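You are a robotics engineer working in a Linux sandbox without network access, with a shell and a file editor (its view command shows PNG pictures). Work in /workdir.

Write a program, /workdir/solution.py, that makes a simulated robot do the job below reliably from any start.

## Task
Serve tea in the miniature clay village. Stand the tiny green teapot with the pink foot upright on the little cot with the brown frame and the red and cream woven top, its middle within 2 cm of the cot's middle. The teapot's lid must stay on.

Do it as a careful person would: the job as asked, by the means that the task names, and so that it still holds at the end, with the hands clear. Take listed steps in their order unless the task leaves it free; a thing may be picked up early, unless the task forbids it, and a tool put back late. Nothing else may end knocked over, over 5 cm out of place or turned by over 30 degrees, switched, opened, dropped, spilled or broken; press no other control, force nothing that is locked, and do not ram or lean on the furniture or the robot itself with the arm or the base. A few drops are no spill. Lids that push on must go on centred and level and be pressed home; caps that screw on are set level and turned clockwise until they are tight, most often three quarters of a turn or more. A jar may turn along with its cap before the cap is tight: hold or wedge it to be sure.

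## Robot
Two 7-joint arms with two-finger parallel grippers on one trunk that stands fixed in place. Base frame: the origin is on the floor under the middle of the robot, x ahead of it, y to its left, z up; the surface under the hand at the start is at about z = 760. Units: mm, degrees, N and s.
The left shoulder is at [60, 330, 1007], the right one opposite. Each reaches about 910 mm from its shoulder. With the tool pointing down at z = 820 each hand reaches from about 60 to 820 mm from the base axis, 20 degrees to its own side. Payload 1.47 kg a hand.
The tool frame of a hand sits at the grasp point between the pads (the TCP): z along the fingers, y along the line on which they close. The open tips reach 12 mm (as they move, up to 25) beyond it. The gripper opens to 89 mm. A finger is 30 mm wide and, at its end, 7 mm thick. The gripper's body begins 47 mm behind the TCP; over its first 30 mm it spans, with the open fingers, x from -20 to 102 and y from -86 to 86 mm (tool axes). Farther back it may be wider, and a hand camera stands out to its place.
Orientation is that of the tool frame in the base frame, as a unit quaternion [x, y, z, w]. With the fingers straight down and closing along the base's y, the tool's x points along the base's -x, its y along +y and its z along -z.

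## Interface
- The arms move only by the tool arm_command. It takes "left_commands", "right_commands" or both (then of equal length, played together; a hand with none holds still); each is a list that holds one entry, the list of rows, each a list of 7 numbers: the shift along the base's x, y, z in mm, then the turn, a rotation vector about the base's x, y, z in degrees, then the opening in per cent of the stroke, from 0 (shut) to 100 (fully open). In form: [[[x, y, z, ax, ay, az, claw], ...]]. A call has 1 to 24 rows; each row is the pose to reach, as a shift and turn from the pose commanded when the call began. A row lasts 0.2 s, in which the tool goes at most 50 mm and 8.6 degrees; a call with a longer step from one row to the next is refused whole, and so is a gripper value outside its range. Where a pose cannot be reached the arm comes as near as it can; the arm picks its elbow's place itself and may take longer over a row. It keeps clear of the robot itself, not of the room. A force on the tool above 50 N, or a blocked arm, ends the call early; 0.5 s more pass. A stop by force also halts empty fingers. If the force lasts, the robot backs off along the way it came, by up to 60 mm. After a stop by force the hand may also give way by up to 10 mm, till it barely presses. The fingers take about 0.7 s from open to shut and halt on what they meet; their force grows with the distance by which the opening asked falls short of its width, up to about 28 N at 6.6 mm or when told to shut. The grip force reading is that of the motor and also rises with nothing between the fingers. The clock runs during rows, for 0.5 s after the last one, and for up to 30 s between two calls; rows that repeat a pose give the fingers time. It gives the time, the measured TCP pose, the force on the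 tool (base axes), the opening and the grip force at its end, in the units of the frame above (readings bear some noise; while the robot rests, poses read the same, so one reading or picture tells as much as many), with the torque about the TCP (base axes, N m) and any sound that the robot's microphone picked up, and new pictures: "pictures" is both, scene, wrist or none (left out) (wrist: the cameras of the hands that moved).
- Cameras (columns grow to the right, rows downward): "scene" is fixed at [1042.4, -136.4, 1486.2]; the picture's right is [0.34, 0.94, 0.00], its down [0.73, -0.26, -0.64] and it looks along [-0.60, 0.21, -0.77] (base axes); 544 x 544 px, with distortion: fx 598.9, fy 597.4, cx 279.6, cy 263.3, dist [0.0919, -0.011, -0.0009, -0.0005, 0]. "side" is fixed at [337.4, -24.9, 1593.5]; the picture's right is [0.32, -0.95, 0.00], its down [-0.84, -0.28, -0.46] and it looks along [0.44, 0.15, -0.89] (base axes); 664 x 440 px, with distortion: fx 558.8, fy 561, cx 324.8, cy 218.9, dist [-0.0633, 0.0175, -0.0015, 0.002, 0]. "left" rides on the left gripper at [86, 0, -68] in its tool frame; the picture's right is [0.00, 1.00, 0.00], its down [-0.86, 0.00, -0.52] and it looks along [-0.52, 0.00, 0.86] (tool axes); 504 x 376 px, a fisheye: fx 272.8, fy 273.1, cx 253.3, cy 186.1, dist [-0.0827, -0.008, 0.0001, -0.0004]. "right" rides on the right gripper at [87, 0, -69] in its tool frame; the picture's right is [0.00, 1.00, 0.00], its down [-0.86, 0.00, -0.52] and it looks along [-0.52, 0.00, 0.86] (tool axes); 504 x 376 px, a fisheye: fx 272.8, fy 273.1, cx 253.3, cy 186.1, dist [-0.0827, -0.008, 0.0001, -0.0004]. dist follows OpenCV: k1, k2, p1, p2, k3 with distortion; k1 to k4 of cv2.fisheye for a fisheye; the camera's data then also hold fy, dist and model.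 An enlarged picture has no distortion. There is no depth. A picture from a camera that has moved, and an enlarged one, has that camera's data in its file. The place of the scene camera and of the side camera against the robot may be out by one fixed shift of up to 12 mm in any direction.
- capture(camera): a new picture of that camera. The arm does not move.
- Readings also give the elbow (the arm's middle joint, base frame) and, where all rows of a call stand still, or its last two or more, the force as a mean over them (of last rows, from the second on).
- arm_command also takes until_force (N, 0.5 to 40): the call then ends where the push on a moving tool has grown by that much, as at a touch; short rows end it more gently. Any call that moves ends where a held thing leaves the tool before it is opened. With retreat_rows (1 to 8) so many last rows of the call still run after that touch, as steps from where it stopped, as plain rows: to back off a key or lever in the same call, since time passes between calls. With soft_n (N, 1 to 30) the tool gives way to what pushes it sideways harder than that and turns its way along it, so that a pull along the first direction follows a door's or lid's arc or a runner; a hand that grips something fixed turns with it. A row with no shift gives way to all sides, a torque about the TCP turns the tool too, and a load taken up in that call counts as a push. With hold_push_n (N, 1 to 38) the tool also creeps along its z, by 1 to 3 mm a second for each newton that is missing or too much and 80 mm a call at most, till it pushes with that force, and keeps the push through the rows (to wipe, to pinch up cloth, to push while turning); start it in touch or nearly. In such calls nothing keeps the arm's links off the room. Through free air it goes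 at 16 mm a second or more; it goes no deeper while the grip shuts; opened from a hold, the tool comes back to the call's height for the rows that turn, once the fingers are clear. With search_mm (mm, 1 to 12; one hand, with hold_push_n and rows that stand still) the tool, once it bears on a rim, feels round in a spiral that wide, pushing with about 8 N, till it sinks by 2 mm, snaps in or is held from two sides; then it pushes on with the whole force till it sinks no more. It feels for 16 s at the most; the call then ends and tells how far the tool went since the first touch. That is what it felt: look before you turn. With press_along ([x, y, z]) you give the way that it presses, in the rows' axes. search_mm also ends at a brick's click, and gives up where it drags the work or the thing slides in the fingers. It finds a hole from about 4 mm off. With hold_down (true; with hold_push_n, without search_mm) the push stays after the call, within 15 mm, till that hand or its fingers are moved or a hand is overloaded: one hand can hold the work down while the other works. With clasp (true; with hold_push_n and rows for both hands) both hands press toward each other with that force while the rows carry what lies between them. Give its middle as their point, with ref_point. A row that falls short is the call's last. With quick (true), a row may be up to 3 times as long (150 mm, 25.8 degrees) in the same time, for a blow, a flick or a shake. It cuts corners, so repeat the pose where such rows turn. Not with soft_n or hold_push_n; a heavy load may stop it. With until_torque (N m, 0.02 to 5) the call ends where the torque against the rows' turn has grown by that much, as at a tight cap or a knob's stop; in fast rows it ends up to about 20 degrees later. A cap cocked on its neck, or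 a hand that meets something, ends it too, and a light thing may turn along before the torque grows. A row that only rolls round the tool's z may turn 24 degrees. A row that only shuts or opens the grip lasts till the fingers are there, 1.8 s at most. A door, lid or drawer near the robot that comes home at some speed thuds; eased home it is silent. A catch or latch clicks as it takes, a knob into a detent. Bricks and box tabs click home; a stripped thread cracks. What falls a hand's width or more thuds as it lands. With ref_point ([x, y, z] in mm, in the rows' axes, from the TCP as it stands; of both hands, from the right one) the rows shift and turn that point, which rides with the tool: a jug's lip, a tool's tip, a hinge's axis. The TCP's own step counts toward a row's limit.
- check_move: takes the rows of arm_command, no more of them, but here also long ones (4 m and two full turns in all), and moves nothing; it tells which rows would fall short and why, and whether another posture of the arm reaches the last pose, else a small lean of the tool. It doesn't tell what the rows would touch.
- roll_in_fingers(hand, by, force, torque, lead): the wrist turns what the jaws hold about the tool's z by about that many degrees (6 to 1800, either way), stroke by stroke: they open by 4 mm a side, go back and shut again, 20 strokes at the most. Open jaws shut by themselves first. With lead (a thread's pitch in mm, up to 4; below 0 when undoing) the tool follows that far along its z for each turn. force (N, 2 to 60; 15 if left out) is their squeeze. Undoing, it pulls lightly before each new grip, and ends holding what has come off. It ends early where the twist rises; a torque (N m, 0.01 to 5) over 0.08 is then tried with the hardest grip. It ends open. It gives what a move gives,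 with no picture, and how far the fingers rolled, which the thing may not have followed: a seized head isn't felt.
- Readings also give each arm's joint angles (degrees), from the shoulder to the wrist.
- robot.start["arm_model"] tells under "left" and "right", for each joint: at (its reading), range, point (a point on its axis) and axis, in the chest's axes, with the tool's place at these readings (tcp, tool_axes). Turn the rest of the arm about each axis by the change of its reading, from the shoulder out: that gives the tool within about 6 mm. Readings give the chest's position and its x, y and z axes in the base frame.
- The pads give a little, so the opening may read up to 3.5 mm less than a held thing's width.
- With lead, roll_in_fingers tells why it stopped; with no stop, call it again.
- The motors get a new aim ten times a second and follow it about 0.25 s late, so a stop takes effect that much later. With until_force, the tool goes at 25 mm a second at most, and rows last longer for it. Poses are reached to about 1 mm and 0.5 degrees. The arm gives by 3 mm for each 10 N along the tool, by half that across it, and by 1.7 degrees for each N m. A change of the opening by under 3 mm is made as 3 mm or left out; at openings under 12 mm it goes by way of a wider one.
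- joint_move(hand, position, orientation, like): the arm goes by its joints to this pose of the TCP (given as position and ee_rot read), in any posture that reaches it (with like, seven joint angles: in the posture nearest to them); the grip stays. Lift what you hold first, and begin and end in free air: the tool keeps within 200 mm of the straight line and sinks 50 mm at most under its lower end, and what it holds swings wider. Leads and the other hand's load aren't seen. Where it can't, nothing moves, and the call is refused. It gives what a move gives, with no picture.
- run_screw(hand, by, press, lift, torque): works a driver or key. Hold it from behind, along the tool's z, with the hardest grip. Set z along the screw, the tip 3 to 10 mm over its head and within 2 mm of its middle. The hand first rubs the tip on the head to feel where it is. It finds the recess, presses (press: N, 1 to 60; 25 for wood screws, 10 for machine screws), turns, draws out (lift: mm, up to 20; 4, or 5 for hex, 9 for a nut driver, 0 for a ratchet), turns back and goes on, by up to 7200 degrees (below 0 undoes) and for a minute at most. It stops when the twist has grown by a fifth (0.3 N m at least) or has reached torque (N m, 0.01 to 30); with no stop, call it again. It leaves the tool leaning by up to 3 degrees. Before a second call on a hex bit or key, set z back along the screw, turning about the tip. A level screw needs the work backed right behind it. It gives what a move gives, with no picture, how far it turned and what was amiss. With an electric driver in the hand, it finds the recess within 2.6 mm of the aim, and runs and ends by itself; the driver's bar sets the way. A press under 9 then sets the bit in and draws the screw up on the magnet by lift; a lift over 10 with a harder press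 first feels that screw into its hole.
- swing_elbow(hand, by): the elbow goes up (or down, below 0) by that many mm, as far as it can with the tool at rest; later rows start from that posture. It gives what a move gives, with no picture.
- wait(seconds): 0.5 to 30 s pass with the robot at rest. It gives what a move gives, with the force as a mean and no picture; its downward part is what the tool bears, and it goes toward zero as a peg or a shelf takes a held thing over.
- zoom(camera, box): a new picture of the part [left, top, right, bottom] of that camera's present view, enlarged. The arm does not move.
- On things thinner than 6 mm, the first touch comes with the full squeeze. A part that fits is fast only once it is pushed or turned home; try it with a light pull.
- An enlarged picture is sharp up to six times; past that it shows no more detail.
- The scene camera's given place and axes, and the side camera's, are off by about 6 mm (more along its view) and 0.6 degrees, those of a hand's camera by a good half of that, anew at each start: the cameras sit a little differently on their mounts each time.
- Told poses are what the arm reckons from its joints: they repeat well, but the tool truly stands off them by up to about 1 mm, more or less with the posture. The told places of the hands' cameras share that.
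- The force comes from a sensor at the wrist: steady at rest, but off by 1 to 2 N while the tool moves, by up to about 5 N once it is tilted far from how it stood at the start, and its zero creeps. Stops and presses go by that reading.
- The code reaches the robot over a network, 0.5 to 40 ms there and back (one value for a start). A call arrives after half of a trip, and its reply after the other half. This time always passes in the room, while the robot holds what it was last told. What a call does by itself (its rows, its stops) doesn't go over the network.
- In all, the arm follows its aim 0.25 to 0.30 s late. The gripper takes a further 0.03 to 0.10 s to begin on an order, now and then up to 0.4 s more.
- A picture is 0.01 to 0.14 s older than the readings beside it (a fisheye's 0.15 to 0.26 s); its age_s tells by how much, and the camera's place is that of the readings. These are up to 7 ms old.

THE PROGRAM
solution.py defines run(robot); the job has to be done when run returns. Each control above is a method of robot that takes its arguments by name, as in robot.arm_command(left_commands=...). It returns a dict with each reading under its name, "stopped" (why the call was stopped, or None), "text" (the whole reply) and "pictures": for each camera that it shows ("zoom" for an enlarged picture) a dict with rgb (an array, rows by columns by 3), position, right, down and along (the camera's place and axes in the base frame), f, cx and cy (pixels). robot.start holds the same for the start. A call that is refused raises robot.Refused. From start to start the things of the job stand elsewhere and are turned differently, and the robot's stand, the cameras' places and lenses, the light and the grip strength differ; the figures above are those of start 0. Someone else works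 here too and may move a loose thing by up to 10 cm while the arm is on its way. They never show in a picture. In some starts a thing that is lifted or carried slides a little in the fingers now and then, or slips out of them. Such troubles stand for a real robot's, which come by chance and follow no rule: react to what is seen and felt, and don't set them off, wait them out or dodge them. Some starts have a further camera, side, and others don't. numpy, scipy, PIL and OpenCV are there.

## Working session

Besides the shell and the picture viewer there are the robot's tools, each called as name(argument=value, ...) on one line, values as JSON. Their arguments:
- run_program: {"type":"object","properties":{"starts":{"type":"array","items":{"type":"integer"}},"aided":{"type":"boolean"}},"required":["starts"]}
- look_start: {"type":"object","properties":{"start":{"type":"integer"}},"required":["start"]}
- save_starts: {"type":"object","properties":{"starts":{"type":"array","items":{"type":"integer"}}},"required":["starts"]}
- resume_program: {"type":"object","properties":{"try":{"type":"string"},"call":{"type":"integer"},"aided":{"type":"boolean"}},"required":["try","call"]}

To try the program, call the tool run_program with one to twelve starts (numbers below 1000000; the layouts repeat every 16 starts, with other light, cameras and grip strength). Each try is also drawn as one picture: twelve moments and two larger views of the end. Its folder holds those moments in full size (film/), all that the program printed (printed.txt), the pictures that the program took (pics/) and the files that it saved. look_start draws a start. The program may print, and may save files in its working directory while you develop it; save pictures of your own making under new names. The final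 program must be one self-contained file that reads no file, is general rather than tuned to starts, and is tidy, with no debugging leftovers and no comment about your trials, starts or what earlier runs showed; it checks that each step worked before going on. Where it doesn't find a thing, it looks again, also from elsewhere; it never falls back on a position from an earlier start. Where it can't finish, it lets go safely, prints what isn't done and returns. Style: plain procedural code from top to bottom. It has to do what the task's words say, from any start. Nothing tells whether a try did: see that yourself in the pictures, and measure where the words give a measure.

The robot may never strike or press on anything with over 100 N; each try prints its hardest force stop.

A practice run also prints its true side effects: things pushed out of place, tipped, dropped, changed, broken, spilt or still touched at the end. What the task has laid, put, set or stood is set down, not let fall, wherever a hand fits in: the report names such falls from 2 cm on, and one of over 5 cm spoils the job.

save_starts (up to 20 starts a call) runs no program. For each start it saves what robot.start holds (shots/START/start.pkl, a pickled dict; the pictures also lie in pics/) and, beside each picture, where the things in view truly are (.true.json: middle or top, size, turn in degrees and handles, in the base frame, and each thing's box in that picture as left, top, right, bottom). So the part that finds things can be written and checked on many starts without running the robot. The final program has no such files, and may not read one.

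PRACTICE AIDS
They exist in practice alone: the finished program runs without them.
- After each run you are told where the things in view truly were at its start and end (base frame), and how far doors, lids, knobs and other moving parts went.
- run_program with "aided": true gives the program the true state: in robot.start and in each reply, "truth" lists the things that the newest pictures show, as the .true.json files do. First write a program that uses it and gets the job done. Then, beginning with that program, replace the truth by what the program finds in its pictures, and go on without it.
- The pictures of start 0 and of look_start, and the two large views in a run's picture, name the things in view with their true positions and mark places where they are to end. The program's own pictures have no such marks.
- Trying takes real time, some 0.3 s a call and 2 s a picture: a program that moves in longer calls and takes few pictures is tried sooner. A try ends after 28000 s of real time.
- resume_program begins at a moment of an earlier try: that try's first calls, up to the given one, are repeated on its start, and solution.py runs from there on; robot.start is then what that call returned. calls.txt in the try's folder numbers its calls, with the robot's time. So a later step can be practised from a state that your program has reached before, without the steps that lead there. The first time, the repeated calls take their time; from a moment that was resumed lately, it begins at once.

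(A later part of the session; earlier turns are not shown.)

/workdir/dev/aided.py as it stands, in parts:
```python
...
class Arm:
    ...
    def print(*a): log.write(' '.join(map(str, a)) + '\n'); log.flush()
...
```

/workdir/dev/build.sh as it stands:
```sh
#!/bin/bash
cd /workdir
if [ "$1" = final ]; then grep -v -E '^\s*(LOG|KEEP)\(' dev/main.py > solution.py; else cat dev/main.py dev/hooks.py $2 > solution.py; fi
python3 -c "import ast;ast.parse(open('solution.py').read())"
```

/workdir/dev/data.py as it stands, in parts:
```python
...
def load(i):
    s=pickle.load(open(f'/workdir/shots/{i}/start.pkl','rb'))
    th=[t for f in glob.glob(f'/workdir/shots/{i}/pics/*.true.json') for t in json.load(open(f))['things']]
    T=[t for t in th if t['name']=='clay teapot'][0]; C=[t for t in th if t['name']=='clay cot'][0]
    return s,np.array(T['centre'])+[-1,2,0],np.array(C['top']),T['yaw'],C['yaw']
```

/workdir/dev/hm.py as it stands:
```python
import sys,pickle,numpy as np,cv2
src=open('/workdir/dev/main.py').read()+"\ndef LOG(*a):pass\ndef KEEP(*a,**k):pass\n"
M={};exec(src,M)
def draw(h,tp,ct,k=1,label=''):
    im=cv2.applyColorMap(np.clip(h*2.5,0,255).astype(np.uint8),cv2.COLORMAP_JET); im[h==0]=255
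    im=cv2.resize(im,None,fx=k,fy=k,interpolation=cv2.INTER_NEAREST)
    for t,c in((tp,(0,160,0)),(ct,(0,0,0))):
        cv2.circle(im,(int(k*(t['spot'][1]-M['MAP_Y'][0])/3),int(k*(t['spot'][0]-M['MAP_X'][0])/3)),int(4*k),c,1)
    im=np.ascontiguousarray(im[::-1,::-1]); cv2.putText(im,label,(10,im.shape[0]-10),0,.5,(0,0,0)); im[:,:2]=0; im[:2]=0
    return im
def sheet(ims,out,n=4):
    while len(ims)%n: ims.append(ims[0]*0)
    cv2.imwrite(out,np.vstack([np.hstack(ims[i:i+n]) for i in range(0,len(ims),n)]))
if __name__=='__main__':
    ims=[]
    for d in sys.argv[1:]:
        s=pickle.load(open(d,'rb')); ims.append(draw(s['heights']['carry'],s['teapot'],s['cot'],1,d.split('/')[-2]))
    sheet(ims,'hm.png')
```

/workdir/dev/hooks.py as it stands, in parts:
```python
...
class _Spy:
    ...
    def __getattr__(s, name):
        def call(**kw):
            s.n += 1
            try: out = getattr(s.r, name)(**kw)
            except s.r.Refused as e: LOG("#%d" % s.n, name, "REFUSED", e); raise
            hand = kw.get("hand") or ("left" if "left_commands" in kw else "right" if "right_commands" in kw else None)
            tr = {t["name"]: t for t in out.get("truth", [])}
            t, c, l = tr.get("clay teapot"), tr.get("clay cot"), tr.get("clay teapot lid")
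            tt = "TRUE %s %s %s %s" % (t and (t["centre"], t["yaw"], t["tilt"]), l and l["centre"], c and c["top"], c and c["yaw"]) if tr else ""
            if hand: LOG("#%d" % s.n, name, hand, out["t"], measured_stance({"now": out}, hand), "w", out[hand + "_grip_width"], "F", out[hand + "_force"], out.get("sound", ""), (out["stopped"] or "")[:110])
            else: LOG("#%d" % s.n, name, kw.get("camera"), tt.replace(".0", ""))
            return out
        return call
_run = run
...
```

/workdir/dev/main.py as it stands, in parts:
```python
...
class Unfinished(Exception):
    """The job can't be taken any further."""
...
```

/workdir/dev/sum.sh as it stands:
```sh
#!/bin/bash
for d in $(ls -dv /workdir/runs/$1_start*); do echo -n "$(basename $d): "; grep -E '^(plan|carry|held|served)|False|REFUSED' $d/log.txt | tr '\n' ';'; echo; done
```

run_program(starts=[13,14,15,16,17,18,19,20,21,22,23,26])

```text
start 13: the program ran to its end; ended at 65 s after 52 calls; force stops 0; side effects: none; picture: runs/013_start13/film.png
truly, at the start (base frame, mm): clay teapot middle [804.0, -68.0, 771.0], turned -86.0 degrees; clay cot top [564.0, 0.0, 775.0], turned -90.0 degrees; clay charpai cot middle [564.0, 0.0, 770.0], turned -90.0 degrees; clay teacup with pressed-on saucer middle [762.0, -304.0, 769.0], turned -78.0 degrees; clay teacup with pressed-on saucer middle [765.0, -336.0, 769.0], turned -128.0 degrees; orange clay figurine middle [762.0, -183.0, 779.0], turned -90.0 degrees; clay teacup with pressed-on saucer middle [762.0, -368.0, 770.0], turned -70.0 degrees; small wooden tray middle [765.0, -335.0, 764.0], turned -90.0 degrees; clay ox middle [789.0, -177.0, 787.0], turned -90.0 degrees; clay plate middle [757.0, -468.0, 769.0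], turned -90.0 degrees; clay watermelon middle [834.0, -198.0, 804.0], turned -90.0 degrees; clay plate middle [757.0, -502.0, 769.0], turned -90.0 degrees; clay cooking stove middle [793.0, -462.0, 774.0], turned -82.0 degrees; clay fruit cart middle [846.0, -189.0, 780.0], turned -90.0 degrees; clay teapot lid middle [803.0, -66.0, 786.0], turned -86.0 degrees; clay griddle middle [797.0, -510.0, 770.0], turned -110.0 degrees
truly, at the end (base frame, mm): clay teapot middle [564.0, -1.0, 787.0], turned -97.0 degrees; clay cot top [564.0, 0.0, 775.0], turned -90.0 degrees; clay teapot lid middle [565.0, 1.0, 801.0], turned -97.0 degrees; clay charpai cot middle [564.0, 0.0, 770.0], turned -90.0 degrees; orange clay figurine middle [762.0, -183.0, 779.0], turned -90.0 degrees; clay teacup with pressed-on saucer middle [762.0, -304.0, 769.0], turned -78.0 degrees; clay ox middle [789.0, -177.0, 787.0], turned -90.0 degrees; clay teacup with pressed-on saucer middle [765.0, -336.0, 769.0], turned -128.0 degrees; small wooden tray middle [765.0, -335.0, 764.0], turned -90.0 degrees; clay teacup with pressed-on saucer middle [762.0, -368.0, 770.0], turned -70.0 degrees; pea of soft clay middle [842.0, 186.0, 772.0]; clay watermelon middle [834.0, -198.0, 804.0], turned -90.0 degrees; clay watermelon half middle [833.0, -176.0, 800.0], turned -90.0 degrees; blue clay figurine middle [885.0, -16.0, 782.0], turned -90.0 degrees; clay strawberry middle [848.0, -179.0, 801.0], turned -90.0 degrees; clay doll middle [893.0, -33.0, 784.0], turned -90.0 degrees
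truly, parts that move: clay house door turns from 0 (shut) to 100 (open) degrees: 38 at the start, 38 to 38 on the way, 38 at the end
The teapot stands on the cot with its lid on.

start 14: the program ran to its end; ended at 62 s after 52 calls; force stops 0; side effects: none; picture: runs/013_start14/film.png
truly, at the start (base frame, mm): clay teapot middle [804.0, -18.0, 771.0], turned -86.0 degrees; clay cot top [680.0, -57.0, 775.0], turned -90.0 degrees; clay teacup with pressed-on saucer middle [762.0, -254.0, 769.0], turned -78.0 degrees; clay teacup with pressed-on saucer middle [765.0, -286.0, 769.0], turned -128.0 degrees; clay teacup with pressed-on saucer middle [762.0, -318.0, 770.0], turned -70.0 degrees; small wooden tray middle [765.0, -285.0, 764.0], turned -90.0 degrees; orange clay figurine middle [762.0, -133.0, 779.0], turned -90.0 degrees; clay plate middle [757.0, -418.0, 769.0], turned -90.0 degrees; clay charpai cot middle [680.0, -57.0, 770.0], turned -90.0 degrees; clay ox middle [789.0, -127.0, 787.0], turned -90.0 degrees; clay cooking stove middle [793.0, -412.0, 774.0], turned -82.0 degrees; clay plate middle [757.0, -452.0, 769.0], turned -90.0 degrees; clay watermelon middle [834.0, -148.0, 804.0], turned -90.0 degrees; clay watermelon half middle [830.0, -136.0, 800.0], turned -90.0 degrees; clay watermelon half middle [833.0, -126.0, 800.0], turned -90.0 degrees; clay strawberry middle [848.0, -129.0, 801.0], turned -90.0 degrees
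truly, at the end (base frame, mm): clay teapot middle [679.0, -58.0, 787.0], turned -97.0 degrees; clay cot top [680.0, -57.0, 775.0], turned -90.0 degrees; clay teapot lid middle [680.0, -56.0, 801.0], turned -93.0 degrees; clay charpai cot middle [680.0, -57.0, 770.0], turned -90.0 degrees; orange clay figurine middle [762.0, -133.0, 779.0], turned -90.0 degrees; clay ox middle [789.0, -127.0, 787.0], turned -90.0 degrees; clay watermelon half middle [833.0, -126.0, 800.0], turned -90.0 degrees; clay watermelon half middle [830.0, -136.0, 800.0], turned -90.0 degrees; clay watermelon middle [834.0, -148.0, 804.0], turned -90.0 degrees; clay strawberry middle [848.0, -129.0, 801.0], turned -90.0 degrees; clay fruit cart middle [846.0, -139.0, 780.0], turned -90.0 degrees; clay orange middle [859.0, -128.0, 803.0], turned -90.0 degrees; clay apple middle [855.0, -137.0, 802.0], turned -90.0 degrees; blue clay figurine middle [885.0, 34.0, 782.0], turned -90.0 degrees; clay doll middle [894.0, 17.0, 784.0], turned -90.0 degrees; clay house door middle [900.0, -53.0, 773.0], turned to 38.0 degrees (shut 0.0, open 100.0)
truly, parts that move: clay house door turns from 0 (shut) to 100 (open) degrees: 38 at the start, 38 to 38 on the way, 38 at the end
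The teapot stands on the cot with its lid on.

start 15: the program ran to its end; ended at 67 s after 53 calls; force stops 0; side effects: none; picture: runs/013_start15/film.png
truly, at the start (base frame, mm): clay teapot middle [804.0, -18.0, 771.0], turned -86.0 degrees; clay cot top [508.0, 50.0, 775.0], turned -90.0 degrees; clay charpai cot middle [508.0, 50.0, 770.0], turned -90.0 degrees; orange clay figurine middle [762.0, -133.0, 779.0], turned -90.0 degrees; clay teacup with pressed-on saucer middle [762.0, -254.0, 769.0], turned -78.0 degrees; clay teacup with pressed-on saucer middle [765.0, -286.0, 769.0], turned -128.0 degrees; small wooden tray middle [765.0, -285.0, 764.0], turned -90.0 degrees; clay ox middle [789.0, -127.0, 787.0], turned -90.0 degrees; clay teacup with pressed-on saucer middle [762.0, -318.0, 770.0], turned -70.0 degrees
truly, at the end (base frame, mm): clay teapot middle [508.0, 48.0, 787.0], turned -87.0 degrees; clay cot top [508.0, 50.0, 775.0], turned -90.0 degrees; clay teapot lid middle [508.0, 50.0, 801.0], turned -87.0 degrees; clay charpai cot middle [508.0, 50.0, 770.0], turned -90.0 degrees; clay teacup with pressed-on saucer middle [762.0, -254.0, 769.0], turned -78.0 degrees; clay teacup with pressed-on saucer middle [765.0, -286.0, 769.0], turned -128.0 degrees; orange clay figurine middle [762.0, -133.0, 779.0], turned -90.0 degrees; clay teacup with pressed-on saucer middle [762.0, -318.0, 770.0], turned -70.0 degrees; small wooden tray middle [765.0, -285.0, 764.0], turned -90.0 degrees; clay ox middle [789.0, -127.0, 787.0], turned -90.0 degrees; clay watermelon middle [834.0, -148.0, 804.0], turned -90.0 degrees; clay plate middle [757.0, -418.0, 769.0], turned -90.0 degrees; clay watermelon half middle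 [830.0, -136.0, 800.0], turned -90.0 degrees; clay watermelon half middle [833.0, -126.0, 800.0], turned -90.0 degrees; clay strawberry middle [848.0, -129.0, 801.0], turned -90.0 degrees; clay cooking stove middle [793.0, -412.0, 774.0], turned -82.0 degrees
truly, parts that move: clay house door turns from 0 (shut) to 100 (open) degrees: 38 at the start, 38 to 38 on the way, 38 at the end
The teapot stands on the cot with its lid on.

start 16: the program ran to its end; ended at 65 s after 52 calls; force stops 0; side effects: none; picture: runs/013_start16/film.png
truly, at the start (base frame, mm): clay teapot middle [804.0, -18.0, 771.0], turned -86.0 degrees; clay cot top [680.0, 161.0, 775.0], turned -90.0 degrees; clay teacup with pressed-on saucer middle [762.0, -254.0, 769.0], turned -78.0 degrees; clay teacup with pressed-on saucer middle [765.0, -286.0, 769.0], turned -128.0 degrees; small wooden tray middle [765.0, -285.0, 764.0], turned -90.0 degrees; clay teacup with pressed-on saucer middle [762.0, -318.0, 770.0], turned -70.0 degrees; orange clay figurine middle [762.0, -133.0, 779.0], turned -90.0 degrees; clay ox middle [789.0, -127.0, 787.0], turned -90.0 degrees; clay watermelon middle [834.0, -148.0, 804.0], turned -90.0 degrees; clay watermelon half middle [830.0, -136.0, 800.0], turned -90.0 degrees; clay plate middle [757.0, -418.0, 769.0], turned -90.0 degrees; clay watermelon half middle [833.0, -126.0, 800.0], turned -90.0 degrees; clay strawberry middle [848.0, -129.0, 801.0], turned -90.0 degrees; clay fruit cart middle [846.0, -139.0, 780.0], turned -90.0 degrees; clay apple middle [855.0, -137.0, 802.0], turned -90.0 degrees; clay cooking stove middle [793.0, -412.0, 774.0], turned -82.0 degrees
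truly, at the end (base frame, mm): clay teapot middle [680.0, 159.0, 787.0], turned -79.0 degrees; clay cot top [680.0, 161.0, 775.0], turned -90.0 degrees; clay teapot lid middle [680.0, 162.0, 801.0], turned -79.0 degrees; clay charpai cot middle [680.0, 161.0, 770.0], turned -90.0 degrees; pea of soft clay middle [842.0, 236.0, 772.0]; white work tile middle [825.0, 310.0, 763.0], turned -90.0 degrees; pea of soft clay middle [843.0, 301.0, 771.0]; soft clay ball middle [874.0, 260.0, 779.0]; pea of soft clay middle [829.0, 384.0, 772.0]; soft clay ball middle [890.0, 310.0, 778.0]; soft clay slab middle [875.0, 365.0, 771.0]; pink clay figurine middle [912.0, 100.0, 783.0], turned -90.0 degrees; blue clay figurine middle [885.0, 34.0, 782.0], turned -90.0 degrees; clay teacup with pressed-on saucer middle [762.0, -254.0, 769.0], turned -78.0 degrees; clay doll middle [894.0, 17.0, 784.0], turned -90.0 degrees; clay teacup with pressed-on saucer middle [765.0, -286.0, 769.0], turned -128.0 degrees
truly, parts that move: clay house door turns from 0 (shut) to 100 (open) degrees: 38 at the start, 38 to 38 on the way, 38 at the end
The teapot stands on the cot with its lid on.

start 17: the program ran to its end; ended at 64 s after 53 calls; force stops 0; side effects: none; picture: runs/013_start17/film.png
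truly, at the start (base frame, mm): clay teapot middle [804.0, -18.0, 771.0], turned -86.0 degrees; clay cot top [680.0, -107.0, 775.0], turned -90.0 degrees; clay charpai cot middle [680.0, -107.0, 770.0], turned -90.0 degrees; clay teacup with pressed-on saucer middle [762.0, -254.0, 769.0], turned -78.0 degrees; clay teacup with pressed-on saucer middle [765.0, -286.0, 769.0], turned -128.0 degrees; clay teacup with pressed-on saucer middle [762.0, -318.0, 770.0], turned -70.0 degrees; small wooden tray middle [765.0, -285.0, 764.0], turned -90.0 degrees; orange clay figurine middle [762.0, -133.0, 779.0], turned -90.0 degrees; clay plate middle [757.0, -418.0, 769.0], turned -90.0 degrees; clay ox middle [789.0, -127.0, 787.0], turned -90.0 degrees; clay plate middle [757.0, -452.0, 769.0], turned -90.0 degrees; clay cooking stove middle [793.0, -412.0, 774.0], turned -82.0 degrees; clay watermelon middle [834.0, -148.0, 804.0], turned -90.0 degrees; clay watermelon half middle [830.0, -136.0, 800.0], turned -90.0 degrees; clay watermelon half middle [833.0, -126.0, 800.0], turned -90.0 degrees; clay strawberry middle [848.0, -129.0, 801.0], turned -90.0 degrees
truly, at the end (base frame, mm): clay teapot middle [680.0, -109.0, 787.0], turned -88.0 degrees; clay cot top [680.0, -107.0, 775.0], turned -90.0 degrees; clay teapot lid middle [680.0, -106.0, 801.0], turned -88.0 degrees; clay charpai cot middle [680.0, -107.0, 770.0], turned -90.0 degrees; orange clay figurine middle [762.0, -133.0, 779.0], turned -90.0 degrees; clay ox middle [789.0, -127.0, 787.0], turned -90.0 degrees; clay watermelon half middle [833.0, -126.0, 800.0], turned -90.0 degrees; clay watermelon half middle [830.0, -136.0, 800.0], turned -90.0 degrees; clay watermelon middle [834.0, -148.0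, 804.0], turned -90.0 degrees; clay strawberry middle [848.0, -129.0, 801.0], turned -90.0 degrees; clay fruit cart middle [846.0, -139.0, 780.0], turned -90.0 degrees; clay orange middle [859.0, -128.0, 803.0], turned -90.0 degrees; clay apple middle [855.0, -137.0, 802.0], turned -90.0 degrees; clay teacup with pressed-on saucer middle [762.0, -254.0, 769.0], turned -78.0 degrees; clay balloon seller figurine middle [894.0, -138.0, 807.0], turned -90.0 degrees; blue clay figurine middle [885.0, 34.0, 782.0], turned -90.0 degrees
truly, parts that move: clay house door turns from 0 (shut) to 100 (open) degrees: 38 at the start, 38 to 38 on the way, 38 at the end
The teapot stands on the cot with its lid on.

start 18: the program ran to its end; ended at 273 s after 217 calls; force stops 0; side effects: none; picture: runs/013_start18/film.png
truly, at the start (base frame, mm): clay teapot middle [804.0, -68.0, 771.0], turned -86.0 degrees; clay cot top [680.0, -90.0, 775.0], turned -90.0 degrees; clay charpai cot middle [680.0, -90.0, 770.0], turned -90.0 degrees; orange clay figurine middle [762.0, -183.0, 779.0], turned -90.0 degrees; clay teapot lid middle [803.0, -66.0, 786.0], turned -86.0 degrees
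truly, at the end (base frame, mm): clay teapot middle [804.0, -68.0, 771.0], turned -86.0 degrees; clay cot top [680.0, -90.0, 775.0], turned -90.0 degrees; clay teapot lid middle [803.0, -66.0, 786.0], turned -86.0 degrees; blue clay figurine middle [885.0, -16.0, 782.0], turned -90.0 degrees; clay doll middle [893.0, -33.0, 784.0], turned -90.0 degrees; clay watermelon half middle [833.0, -176.0, 800.0], turned -90.0 degrees; clay house door middle [900.0, -103.0, 773.0], turned to 38.0 degrees (shut 0.0, open 100.0); clay ox middle [789.0, -177.0, 787.0], turned -90.0 degrees; clay strawberry middle [848.0, -179.0, 801.0], turned -90.0 degrees; clay watermelon half middle [830.0, -186.0, 800.0], turned -90.0 degrees; clay log house middle [904.0, -101.0, 797.0], turned -90.0 degrees; clay charpai cot middle [680.0, -90.0, 770.0], turned -90.0 degrees; clay orange middle [859.0, -178.0, 803.0], turned -90.0 degrees; orange clay figurine middle [762.0, -183.0, 779.0], turned -90.0 degrees; clay fruit cart middle [846.0, -189.0, 780.0], turned -90.0 degrees; clay apple middle [855.0, -187.0, 802.0], turned -90.0 degrees
truly, parts that move: clay house door turns from 0 (shut) to 100 (open) degrees: 38 at the start, 38 to 38 on the way, 38 at the end
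Not done: the teapot doesn't stand in the middle of the cot

start 19: the program ran to its end; ended at 69 s after 57 calls; force stops 0; side effects: none; picture: runs/013_start19/film.png
truly, at the start (base frame, mm): clay teapot middle [804.0, 32.0, 771.0], turned -86.0 degrees; clay cot top [680.0, 24.0, 775.0], turned -90.0 degrees; clay charpai cot middle [680.0, 24.0, 770.0], turned -90.0 degrees; clay teacup with pressed-on saucer middle [762.0, -204.0, 769.0], turned -78.0 degrees; clay teacup with pressed-on saucer middle [765.0, -236.0, 769.0], turned -128.0 degrees; clay teacup with pressed-on saucer middle [762.0, -268.0, 770.0], turned -70.0 degrees; small wooden tray middle [765.0, -235.0, 764.0], turned -90.0 degrees; orange clay figurine middle [762.0, -83.0, 779.0], turned -90.0 degrees
truly, at the end (base frame, mm): clay teapot middle [681.0, 24.0, 787.0], turned -91.0 degrees; clay cot top [680.0, 24.0, 775.0], turned -90.0 degrees; clay teapot lid middle [681.0, 26.0, 801.0], turned -91.0 degrees; clay charpai cot middle [680.0, 24.0, 770.0], turned -90.0 degrees; orange clay figurine middle [762.0, -83.0, 779.0], turned -90.0 degrees; clay ox middle [789.0, -77.0, 787.0], turned -90.0 degrees; clay watermelon half middle [833.0, -76.0, 800.0], turned -90.0 degrees; blue clay figurine middle [885.0, 84.0, 782.0], turned -90.0 degrees; clay watermelon half middle [830.0, -86.0, 800.0], turned -90.0 degrees; clay doll middle [894.0, 67.0, 784.0], turned -90.0 degrees; clay strawberry middle [848.0, -79.0, 801.0], turned -90.0 degrees; clay watermelon middle [834.0, -98.0, 804.0], turned -90.0 degrees; clay fruit cart middle [846.0, -89.0, 780.0], turned -90.0 degrees; clay orange middle [859.0, -78.0, 803.0], turned -90.0 degrees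; clay apple middle [855.0, -87.0, 802.0], turned -90.0 degrees; clay house door middle [900.0, -3.0, 773.0], turned to 38.0 degrees (shut 0.0, open 100.0)
truly, parts that move: clay house door turns from 0 (shut) to 100 (open) degrees: 38 at the start, 38 to 38 on the way, 38 at the end
The teapot stands on the cot with its lid on.

start 20: the program ran to its end; ended at 64 s after 52 calls; force stops 0; side effects: none; picture: runs/013_start20/film.png
truly, at the start (base frame, mm): clay teapot middle [804.0, -18.0, 771.0], turned -86.0 degrees; clay cot top [680.0, -7.0, 775.0], turned -90.0 degrees; clay charpai cot middle [680.0, -7.0, 770.0], turned -90.0 degrees; pea of soft clay middle [842.0, 236.0, 772.0]; white work tile middle [825.0, 310.0, 763.0], turned -90.0 degrees; pea of soft clay middle [843.0, 301.0, 771.0]; pea of soft clay middle [829.0, 384.0, 772.0]; orange clay figurine middle [762.0, -133.0, 779.0], turned -90.0 degrees; soft clay ball middle [874.0, 260.0, 779.0]; clay teapot lid middle [803.0, -16.0, 786.0], turned -86.0 degrees
truly, at the end (base frame, mm): clay teapot middle [681.0, -7.0, 787.0], turned -93.0 degrees; clay cot top [680.0, -7.0, 775.0], turned -90.0 degrees; clay teapot lid middle [681.0, -5.0, 801.0], turned -93.0 degrees; clay charpai cot middle [680.0, -7.0, 770.0], turned -90.0 degrees; orange clay figurine middle [762.0, -133.0, 779.0], turned -90.0 degrees; clay ox middle [789.0, -127.0, 787.0], turned -90.0 degrees; blue clay figurine middle [885.0, 34.0, 782.0], turned -90.0 degrees; clay doll middle [894.0, 17.0, 784.0], turned -90.0 degrees; clay watermelon half middle [833.0, -126.0, 800.0], turned -90.0 degrees; clay watermelon half middle [830.0, -136.0, 800.0], turned -90.0 degrees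; clay strawberry middle [848.0, -129.0, 801.0], turned -90.0 degrees; clay watermelon middle [834.0, -148.0, 804.0], turned -90.0 degrees; clay fruit cart middle [846.0, -139.0, 780.0], turned -90.0 degrees; clay orange middle [859.0, -128.0, 803.0], turned -90.0 degrees; pink clay figurine middle [912.0, 100.0, 783.0], turned -90.0 degrees; clay house door middle [900.0, -53.0, 773.0], turned to 38.0 degrees (shut 0.0, open 100.0)
truly, parts that move: clay house door turns from 0 (shut) to 100 (open) degrees: 38 at the start, 38 to 38 on the way, 38 at the end
The teapot stands on the cot with its lid on.

start 21: the program ran to its end; ended at 67 s after 53 calls; force stops 0; side effects: none; picture: runs/013_start21/film.png
truly, at the start (base frame, mm): clay teapot middle [804.0, -18.0, 771.0], turned -86.0 degrees; clay cot top [680.0, 20.0, 775.0], turned -90.0 degrees; clay charpai cot middle [680.0, 20.0, 770.0], turned -90.0 degrees; orange clay figurine middle [762.0, -133.0, 779.0], turned -90.0 degrees; clay teacup with pressed-on saucer middle [762.0, -254.0, 769.0], turned -78.0 degrees; clay ox middle [789.0, -127.0, 787.0], turned -90.0 degrees; clay teacup with pressed-on saucer middle [765.0, -286.0, 769.0], turned -128.0 degrees
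truly, at the end (base frame, mm): clay teapot middle [681.0, 19.0, 787.0], turned -87.0 degrees; clay cot top [680.0, 20.0, 775.0], turned -90.0 degrees; clay teapot lid middle [681.0, 21.0, 801.0], turned -87.0 degrees; clay charpai cot middle [680.0, 20.0, 770.0], turned -90.0 degrees; blue clay figurine middle [885.0, 34.0, 782.0], turned -90.0 degrees; orange clay figurine middle [762.0, -133.0, 779.0], turned -90.0 degrees; clay doll middle [894.0, 17.0, 784.0], turned -90.0 degrees; clay ox middle [789.0, -127.0, 787.0], turned -90.0 degrees; pea of soft clay middle [842.0, 236.0, 772.0]; pink clay figurine middle [912.0, 100.0, 783.0], turned -90.0 degrees; clay watermelon half middle [833.0, -126.0, 800.0], turned -90.0 degrees; clay watermelon half middle [830.0, -136.0, 800.0], turned -90.0 degrees; clay strawberry middle [848.0, -129.0, 801.0], turned -90.0 degrees; clay watermelon middle [834.0, -148.0, 804.0], turned -90.0 degrees; clay fruit cart middle [846.0, -139.0, 780.0], turned -90.0 degrees; clay orange middle [859.0, -128.0, 803.0], turned -90.0 degrees
truly, parts that move: clay house door turns from 0 (shut) to 100 (open) degrees: 38 at the start, 38 to 38 on the way, 38 at the end
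The teapot stands on the cot with its lid on.

start 22: the program ran to its end; ended at 70 s after 56 calls; force stops 0; side effects: none; picture: runs/013_start22/film.png
truly, at the start (base frame, mm): clay teapot middle [804.0, 32.0, 771.0], turned -86.0 degrees; clay cot top [680.0, 294.0, 775.0], turned -90.0 degrees; clay charpai cot middle [680.0, 294.0, 770.0], turned -90.0 degrees; orange clay figurine middle [762.0, -83.0, 779.0], turned -90.0 degrees; clay teacup with pressed-on saucer middle [762.0, -204.0, 769.0], turned -78.0 degrees; clay ox middle [789.0, -77.0, 787.0], turned -90.0 degrees; clay teacup with pressed-on saucer middle [765.0, -236.0, 769.0], turned -128.0 degrees; small wooden tray middle [765.0, -235.0, 764.0], turned -90.0 degrees
truly, at the end (base frame, mm): clay teapot middle [681.0, 293.0, 787.0], turned -68.0 degrees; clay cot top [680.0, 294.0, 775.0], turned -90.0 degrees; clay teapot lid middle [681.0, 295.0, 801.0], turned -68.0 degrees; clay charpai cot middle [680.0, 294.0, 770.0], turned -90.0 degrees; white work tile middle [825.0, 360.0, 763.0], turned -90.0 degrees; pea of soft clay middle [843.0, 351.0, 771.0]; pea of soft clay middle [842.0, 286.0, 772.0]; pea of soft clay middle [829.0, 434.0, 772.0]; soft clay ball middle [874.0, 310.0, 779.0]; soft clay ball middle [890.0, 360.0, 778.0]; soft clay slab middle [875.0, 415.0, 771.0]; acrylic roller middle [835.0, 500.0, 772.0], turned 0.0 degrees; large ball stylus middle [821.0, 552.0, 764.0], turned -2.0 degrees; clay teacup with pressed-on saucer middle [762.0, -268.0, 770.0], turned -70.0 degrees; clay teacup with pressed-on saucer middle [762.0, -204.0, 769.0], turned -78.0 degrees; clay teacup with pressed-on saucer middle [765.0, -236.0, 769.0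], turned -128.0 degrees
truly, parts that move: clay house door turns from 0 (shut) to 100 (open) degrees: 38 at the start, 38 to 38 on the way, 38 at the end
The teapot stands on the cot with its lid on.

start 23: the program ran to its end; ended at 67 s after 53 calls; force stops 0; side effects: none; picture: runs/013_start23/film.png
truly, at the start (base frame, mm): clay teapot middle [804.0, -18.0, 771.0], turned -86.0 degrees; clay cot top [492.0, 50.0, 775.0], turned -90.0 degrees; clay charpai cot middle [492.0, 50.0, 770.0], turned -90.0 degrees; orange clay figurine middle [762.0, -133.0, 779.0], turned -90.0 degrees; clay teacup with pressed-on saucer middle [762.0, -254.0, 769.0], turned -78.0 degrees; clay ox middle [789.0, -127.0, 787.0], turned -90.0 degrees
truly, at the end (base frame, mm): clay teapot middle [490.0, 50.0, 787.0], turned -98.0 degrees; clay cot top [492.0, 50.0, 775.0], turned -90.0 degrees; clay teapot lid middle [490.0, 53.0, 801.0], turned -96.0 degrees; clay charpai cot middle [492.0, 50.0, 770.0], turned -90.0 degrees; clay teacup with pressed-on saucer middle [762.0, -254.0, 769.0], turned -78.0 degrees; clay teacup with pressed-on saucer middle [765.0, -286.0, 769.0], turned -128.0 degrees; orange clay figurine middle [762.0, -133.0, 779.0], turned -90.0 degrees; clay teacup with pressed-on saucer middle [762.0, -318.0, 770.0], turned -70.0 degrees; small wooden tray middle [765.0, -285.0, 764.0], turned -90.0 degrees; clay ox middle [789.0, -127.0, 787.0], turned -90.0 degrees; clay watermelon middle [834.0, -148.0, 804.0], turned -90.0 degrees; clay watermelon half middle [830.0, -136.0, 800.0], turned -90.0 degrees; clay plate middle [757.0, -418.0, 769.0], turned -90.0 degrees; clay watermelon half middle [833.0, -126.0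, 800.0], turned -90.0 degrees; clay strawberry middle [848.0, -129.0, 801.0], turned -90.0 degrees; clay cooking stove middle [793.0, -412.0, 774.0], turned -82.0 degrees
truly, parts that move: clay house door turns from 0 (shut) to 100 (open) degrees: 38 at the start, 38 to 38 on the way, 38 at the end
The teapot stands on the cot with its lid on.

start 26: the program ran to its end; ended at 399 s after 288 calls; force stops 0; side effects: none; picture: runs/013_start26/film.png
truly, at the start (base frame, mm): clay teapot middle [854.0, -68.0, 771.0], turned -86.0 degrees; clay cot top [730.0, 143.0, 775.0], turned -90.0 degrees; clay charpai cot middle [730.0, 143.0, 770.0], turned -90.0 degrees
truly, at the end (base frame, mm): clay teapot middle [657.0, -2.0, 771.0], turned -147.0 degrees; clay cot top [730.0, 143.0, 775.0], turned -90.0 degrees; clay teapot lid middle [659.0, -1.0, 786.0], turned -149.0 degrees; clay charpai cot middle [730.0, 143.0, 770.0], turned -90.0 degrees; orange clay figurine middle [812.0, -183.0, 779.0], turned -90.0 degrees; clay ox middle [839.0, -177.0, 787.0], turned -90.0 degrees; blue clay figurine middle [935.0, -16.0, 782.0], turned -90.0 degrees; clay watermelon half middle [883.0, -176.0, 800.0], turned -90.0 degrees; clay watermelon half middle [880.0, -186.0, 800.0], turned -90.0 degrees; clay doll middle [943.0, -33.0, 784.0], turned -90.0 degrees; clay watermelon middle [884.0, -198.0, 804.0], turned -90.0 degrees; clay strawberry middle [898.0, -179.0, 801.0], turned -90.0 degrees; clay fruit cart middle [896.0, -189.0, 780.0], turned -90.0 degrees; pea of soft clay middle [892.0, 186.0, 772.0]; clay orange middle [909.0, -178.0, 803.0], turned -90.0 degrees; clay apple middle [905.0, -187.0, 802.0], turned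 -90.0 degrees
truly, parts that move: clay house door turns from 0 (shut) to 100 (open) degrees: 38 at the start, 38 to 38 on the way, 38 at the end
Not done: the teapot doesn't stand in the middle of the cot
```

```bash
cd /workdir && dev/sum.sh 013 | cut -c1-420; echo; sed -n '/^plan/,$p' runs/013_start18/log.txt | head -14 | cut -c1-220; echo; sed -n '/^plan/,$p' runs/013_start26/log.txt | head -42 | cut -c1-200; python3 dev/hm.py $(ls -v runs/013_start*/survey1.pkl)
```

```text
013_start13: plan 2.30 left -61.19 52 0.00 19.39;carry 0.00;held 0.90 [0.8,-0.0,0.0] 334.59 0.00;served 1.64;
013_start14: plan 1.41 left -66.99 48 0.00 24.40;carry 0.00;held 0.90 [0.0,-0.0,0.0] 329.72 0.00;served 2.19;
013_start15: plan 1.22 left -69.95 48 0.00 20.67;carry 0.00;held 0.91 [0.4,0.4,0.0] 342.87 0.00;served 0.80;
013_start16: plan 1.59 left -66.81 48 0.00 22.90;carry 0.00;held 0.91 [0.8,0.0,0.0] 342.81 0.00;served 0.41;
013_start17: plan 1.98 left -69.87 48 0.00 18.22;carry 0.00;held 0.91 [0.0,-0.8,0.0] 342.76 0.00;served 0.40;
013_start18: plan 1.96 left -60.75 48 0.00 20.77;plan 1.95 left -60.84 48 0.00 21.36;plan 1.95 left -60.80 48 0.00 21.89;plan 1.95 left -60.81 48 0.00 21.63;plan 1.94 left -60.85 48 0.00 21.97;plan 1.95 left -60.83 48 0.00 21.46;
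013_start19: plan 1.85 left -66.57 44 0.00 29.68;carry 0.00;held 0.92 [0.4,-0.4,0.0] 339.43 0.00;served 2.06;
013_start20: plan 1.45 left -66.88 48 0.00 22.05;carry 0.00;held 0.91 [0.0,-0.4,0.0] 339.70 0.00;served 1.68;
013_start21: plan 1.27 left -69.92 48 0.00 20.62;carry 0.00;held 0.91 [0.8,-0.4,0.0] 343.27 0.00;served 0.80;
013_start22: plan 1.75 left -66.68 44 0.00 33.37;carry 0.00;held 0.92 [0.8,0.4,0.0] 343.02 0.00;served 0.80;
013_start23: plan 1.21 left -69.85 48 0.00 21.61;carry 0.00;held 0.90 [-1.2,-1.2,0.0] 332.52 -3.00;served 2.87;
013_start26: plan 5.20 right 51.40 48 0.00 27.04;carry 6.51;carry 0.00;plan 0.46 right 61.79 44 0.00 168.59;carry 0.00;carry 0.00;plan 0.11 right 34.43 44 0.00 189.76;carry 0.00;carry 0.00;plan 0.08 right 31.64 44 0.00 189.11;carry 0.00;carry 0.00;plan 0.08 right 31.64 44 0.00 189.35;carry 0.00;carry 0.00;plan 0.08 right 31.65 44 0.00 190.00;carry 0.00;carry 0.00;

plan 1.96 left -60.75 48 0.00 20.77
#25 arm_command left 34.90 [778.0,-16.8,879.0,-60.1,48.2] w 37.60 F [0.4, 0.3, -0.4]  
#26 capture left 
#27 zoom left 
pot 0.96 [804.4,-64.8,760.0] 273.00 0.89 0.86 0.86 0.89 True
#28 arm_command left 37.10 [797.2,-52.7,801.9,-60.7,47.9] w 37.60 F [0.3, -0.1, -0.1]  
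#29 capture left 
#30 zoom left 
pot 0.95 [803.9,-65.6,760.0] 273.00 0.87 0.89 0.83 0.91 True
#31 arm_command left 39.10 [803.4,-63.5,788.4,-61.2,48.0] w 37.60 F [0.6, -0.2, 0.2]  
#32 arm_command left 40.10 [803.4,-63.6,788.6,-61.2,48.0] w 37.60 F [0.7, -0.1, 0.2]  
#33 arm_command left 41.30 [802.9,-65.3,788.5,-60.3,48.3] w 37.60 F [0.5, -0.4, 0.2]  
#34 capture left 
#35 zoom left 

plan 5.20 right 51.40 48 0.00 27.04
#25 arm_command right 34.00 [819.4,-105.7,880.2,51.2,47.9] w 36.70 F [0.6, 0.8, 0.4]  
#26 capture right 
#27 zoom right 
pot 0.95 [854.2,-65.2,760.0] 273.00 0.87 0.85 0.74 0.89 True
#28 arm_command right 36.00 [844.4,-76.7,801.1,51.2,47.9] w 36.70 F [0.5, 1.2, 0.4]  
#29 capture right 
#30 zoom right 
pot 0.93 [854.6,-65.4,760.0] 273.00 0.83 0.85 0.89 0.89 True
#31 arm_command right 37.90 [854.9,-66.4,788.3,51.8,47.9] w 36.70 F [0.9, 0.9, 0.5]  
#32 arm_command right 39.00 [854.5,-65.1,788.3,51.1,48.0] w 36.70 F [0.9, 0.6, 0.7]  
#33 capture right 
#34 zoom right 
pot 0.94 [855.1,-64.8,760.0] 273.00 0.85 0.83 0.88 0.86 True
#35 arm_command right 41.20 [854.5,-64.2,760.0,51.8,48.0] w 36.70 F [0.6, 1.1, 0.4]  
#36 capture right 
#37 zoom right 
pot 0.93 [854.1,-64.0,760.0] 273.00 0.86 0.86 0.82 0.89 True
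#38 arm_command right 42.60 [854.3,-64.7,760.4,51.3,48.1] w 36.70 F [0.6, 1.0, 0.3]  
#39 arm_command right 44.80 [854.7,-64.6,760.9,51.2,48.3] w 17.60 F [0.5, 1.1, 2.4]  
carry 6.51
#40 arm_command right 46.90 [854.7,-64.7,793.3,51.4,48.3] w 17.60 F [0.9, 0.7, 0.3]  
#41 arm_command right 50.90 [710.1,84.2,793.2,71.3,48.4] w 17.60 F [0.8, 1.0, 0.2]  
#42 arm_command right 52.00 [709.3,84.3,786.3,70.9,48.3] w 17.60 F [0.6, 0.8, 0.4]  
#43 capture right 
#44 zoom right 
cot 0.94 [730.8,143.4,760.0] 90.00 -0.04 0.28 2202 True
#45 arm_command right 54.60 [729.7,140.0,787.0,71.1,48.2] w 17.60 F [0.6, 0.7, 0.5]  
#46 arm_command right 55.50 [730.4,139.6,787.2,71.4,48.2] w 17.60 F [0.5, 1.0, 0.3]  
#47 arm_command right 56.50 [730.4,139.6,787.2,71.4,48.2] w 17.60 F [0.6, 0.9, 0.3]  
carry 0.00
#48 arm_command right 60.80 [660.8,0.7,786.8,31.1,48.2] w 17.60 F [0.5, 1.0, 0.7]  
#49 arm_command right 66.20 [660.2,-0.0,763.3,31.1,48.2] w 17.60 F [0.7, 0.9, 0.2]  
#50 arm_command right 67.70 [660.2,0.2,761.4,31.1,48.2] w 17.60 F [0.8, 0.9, 1.4]  stopped in row 5 (right hand): the force on the tool changed by as much as was asked; the commanded pose now l
#51 arm_command right 68.90 [660.1,0.2,761.4,31.1,48.2] w 17.60 F [0.7, 0.8, 1.3]  stopped in row 4 (right hand): the force on the tool changed by as much as was asked; the commanded pose now l
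#52 arm_command right 70.80 [660.0,0.1,761.0,31.1,48.2] w 37.20 F [0.8, 0.9, 0.5]  
#53 arm_command right 73.00 [660.7,0.1,806.3,31.1,48.2] w 37.20 F [0.6, 0.9, 0.1]  
#54 arm_command right 74.90 [660.0,0.4,879.9,31.2,48.5] w 37.20 F [0.7, 1.0, 0.3]  
#55 arm_command right 77.90 [560.3,-230.0,984.7,35.2,65.7] w 37.20 F [0.5, 1.2, 0.5]  
#56 capture left 
#57 capture right 
#58 zoom left 
```

View /workdir/hm.png

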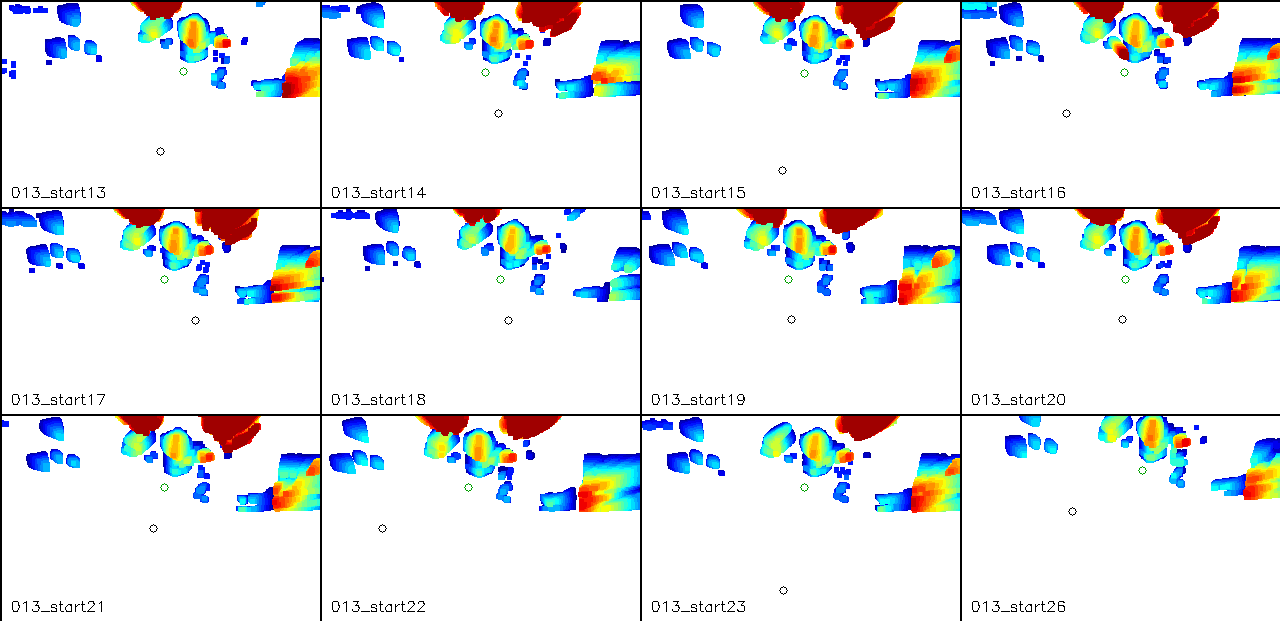

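```bash
cd /workdir && sed -n '/^#35 zoom/,$p' runs/013_start18/log.txt | head -10 | cut -c1-200; echo; grep -A14 '^plan' runs/013_start18/log.txt | grep arm_command | sed -n 6,22p | cut -c1-80; sed -n '33,40p' runs/013_start18/calls.txt | cut -c1-300; python3 - <<'E'
import sys; sys.path.insert(0,'dev')
from hm import M
import numpy as np
for h,s in (('right',[730.4,139.6,787.2,71.4,48.2]),('right',[730.8,143.4,787,71.4,48.2]),('right',[730.8,143.4,775,71.4,48.2]),('right',[730.7,143.2,787.2,70.7,52.4]),('left',[803.9,-65.6,760,-60.7,48]),('left',[803.9,-65.6,788,-60.7,48])):
    print(h,s,M['spare_reach'](h,np.array(s,float)))
E
```

```text
#35 zoom left 
pot 0.95 [804.1,-65.9,760.0] 273.00 0.89 0.89 0.87 0.92 True
#36 arm_command left 42.80 [803.2,-64.4,779.2,-60.8,47.9] w 37.60 F [0.2, -0.5, 0.2]  
#37 arm_command left 43.80 [801.6,-64.9,775.9,-60.3,48.3] w 37.60 F [0.9, 0.0, 0.3]  
#38 arm_command left 44.80 [801.6,-64.3,771.4,-60.3,48.3] w 37.60 F [0.5, 0.5, 0.1]  
#39 arm_command left 46.60 [801.5,-64.5,771.6,-60.3,48.4] w 37.60 F [0.6, 0.6, 0.1]  
#40 arm_command left 48.80 [801.7,-64.6,816.2,-60.8,47.9] w 37.60 F [0.7, 0.3, -0.1]  
#41 arm_command left 50.80 [801.7,-64.2,880.6,-60.8,47.9] w 37.60 F [0.8, -0.2, 0.1]  
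#42 arm_command left 54.60 [559.5,229.6,984.5,-35.7,66.2] w 37.60 F [0.6, 0.0, 0.4]  
#43 capture left 

#61 arm_command left 81.10 [776.4,-17.9,880.0,-60.6,48.0] w 37.60 F [0.7, -0.1, 
#64 arm_command left 83.20 [796.5,-51.5,802.2,-60.7,47.8] w 37.60 F [0.4, -0.1, 
#67 arm_command left 85.70 [803.8,-64.1,788.3,-60.7,48.1] w 37.60 F [0.6, -0.1, 
#68 arm_command left 86.90 [803.2,-65.2,787.8,-60.7,48.1] w 37.60 F [0.5, -0.2, 
#71 arm_command left 88.40 [802.5,-63.9,778.1,-60.6,48.2] w 37.60 F [0.7, -0.4, 
#96 arm_command left 125.50 [776.8,-16.9,880.5,-60.5,47.7] w 37.60 F [0.7, -0.2,
#99 arm_command left 127.60 [796.2,-51.7,801.1,-61.0,48.0] w 37.60 F [0.8, -0.6,
#102 arm_command left 129.50 [803.1,-64.7,788.5,-61.1,48.1] w 37.60 F [0.5, -0.1
#105 arm_command left 130.70 [803.4,-63.7,784.4,-60.9,48.0] w 37.60 F [0.7, -0.4
#106 arm_command left 131.90 [802.0,-64.5,775.1,-60.6,48.3] w 37.60 F [0.3, -0.1
#130 arm_command left 169.10 [776.8,-18.0,880.0,-60.8,48.0] w 37.60 F [0.6, 0.1,
#133 arm_command left 171.30 [795.7,-51.4,801.4,-60.8,48.0] w 37.60 F [0.4, -0.6
#136 arm_command left 173.20 [803.0,-63.9,788.8,-60.7,48.1] w 37.60 F [0.8, 0.1,
#137 arm_command left 174.40 [802.5,-65.1,788.9,-60.7,48.1] w 37.60 F [0.6, -0.2
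#138 arm_command left 175.60 [803.1,-64.4,787.6,-60.7,48.1] w 37.60 F [0.3, 0.0,
#166 arm_command left 214.10 [776.6,-18.2,880.0,-60.6,48.0] w 37.60 F [0.1, 0.2,
#169 arm_command left 216.30 [796.3,-51.6,801.9,-60.4,48.0] w 37.60 F [0.5, -0.3
33 41.3 s arm_command
34 41.4 s capture
35 41.4 s zoom
36 42.8 s arm_command
37 43.8 s arm_command
38 44.8 s arm_command
39 46.6 s arm_command
40 48.8 s arm_command
right [730.4, 139.6, 787.2, 71.4, 48.2] 38.45145608385508
right [730.8, 143.4, 787, 71.4, 48.2] 36.31594081720323
right [730.8, 143.4, 775, 71.4, 48.2] 35.24139609891802
right [730.7, 143.2, 787.2, 70.7, 52.4] 44.59301323333477
left [803.9, -65.6, 760, -60.7, 48] 17.81473621012435
left [803.9, -65.6, 788, -60.7, 48] 20.68169494044355
```

```bash
cd /workdir && python3 - <<'E'
s=open('dev/hooks.py').read()
s=s.replace('''            return out
        return call''','''            with open("texts.txt", "a") as f: f.write("#%d %s %s\\n" % (s.n, name, out.get("text")))
            return out
        return call''')
s=s.replace('"F", out[hand + "_force"],','"F", out[hand + "_force"], "J", [int(a) for a in out[hand + "_joint angles"]], "elb", int(out[hand + "_elbow"][2]),')
open('dev/hooks.py','w').write(s)
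E
cat > dev/x_once.py <<'E'
_try = try_to_serve
def try_to_serve(job):
    if _try(job): return True
    raise Unfinished("first attempt failed")
E
dev/build.sh dev dev/x_once.py; python3 - <<'E'
import pickle
s=pickle.load(open('/workdir/shots/18/start.pkl','rb'))
for j in s['arm_model']['left']['joints'] if isinstance(s['arm_model']['left'],dict) and 'joints' in s['arm_model']['left'] else [s['arm_model']['left']]: print(j)
print({k:v for k,v in s['arm_model']['left'].items() if k!='joints'})
print([k for k in s])
E
```

```text
{'at': [29.48, -3.72, 0.82, 117.32, 0.11, 66.36, -149.67], 'range': [[-175.0, 175.0], [-116.0, 118.0], [-175.0, 175.0], [-3.0, 181.0], [-175.0, 175.0], [-95.0, 178.0], [-175.0, 175.0]], 'point': [[60.0, 330.0, 0.0], [60.0, 330.0, 0.0], [43.5, 339.4, 292.4], [88.7, 312.9, 295.8], [386.5, 139.0, 229.7], [386.5, 139.0, 229.7], [452.1, 100.6, 132.7]], 'axis': [[0.0, 0.0, -1.0], [0.4922, 0.8705, 0.0], [0.0565, -0.0319, -0.9979], [0.5046, 0.8634, 0.0009], [-0.7914, 0.4621, 0.4003], [0.5039, 0.8638, -0.0008], [-0.0002, 0.001, 1.0]], 'slides': [False, False, False, False, False, False, False], 'tcp': [452.2, 100.4, -17.1], 'tool_axes': [[-1.0, -0.0012, -0.0002], [-0.0012, 1.0, -0.001], [0.0002, -0.001, -1.0]]}
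{'at': [29.48, -3.72, 0.82, 117.32, 0.11, 66.36, -149.67], 'range': [[-175.0, 175.0], [-116.0, 118.0], [-175.0, 175.0], [-3.0, 181.0], [-175.0, 175.0], [-95.0, 178.0], [-175.0, 175.0]], 'point': [[60.0, 330.0, 0.0], [60.0, 330.0, 0.0], [43.5, 339.4, 292.4], [88.7, 312.9, 295.8], [386.5, 139.0, 229.7], [386.5, 139.0, 229.7], [452.1, 100.6, 132.7]], 'axis': [[0.0, 0.0, -1.0], [0.4922, 0.8705, 0.0], [0.0565, -0.0319, -0.9979], [0.5046, 0.8634, 0.0009], [-0.7914, 0.4621, 0.4003], [0.5039, 0.8638, -0.0008], [-0.0002, 0.001, 1.0]], 'slides': [False, False, False, False, False, False, False], 'tcp': [452.2, 100.4, -17.1], 'tool_axes': [[-1.0, -0.0012, -0.0002], [-0.0012, 1.0, -0.001], [0.0002, -0.001, -1.0]]}
['stopped', 'text', 't', 'left_position', 'left_ee_rot', 'left_force', 'left_wrist_torque', 'left_grip_width', 'left_grip_force', 'left_joint angles', 'left_elbow', 'right_position', 'right_ee_rot', 'right_force', 'right_wrist_torque', 'right_grip_width', 'right_grip_force', 'right_joint angles', 'right_elbow', 'chest position', 'chest axes', 'pictures', 'arm_model']
```

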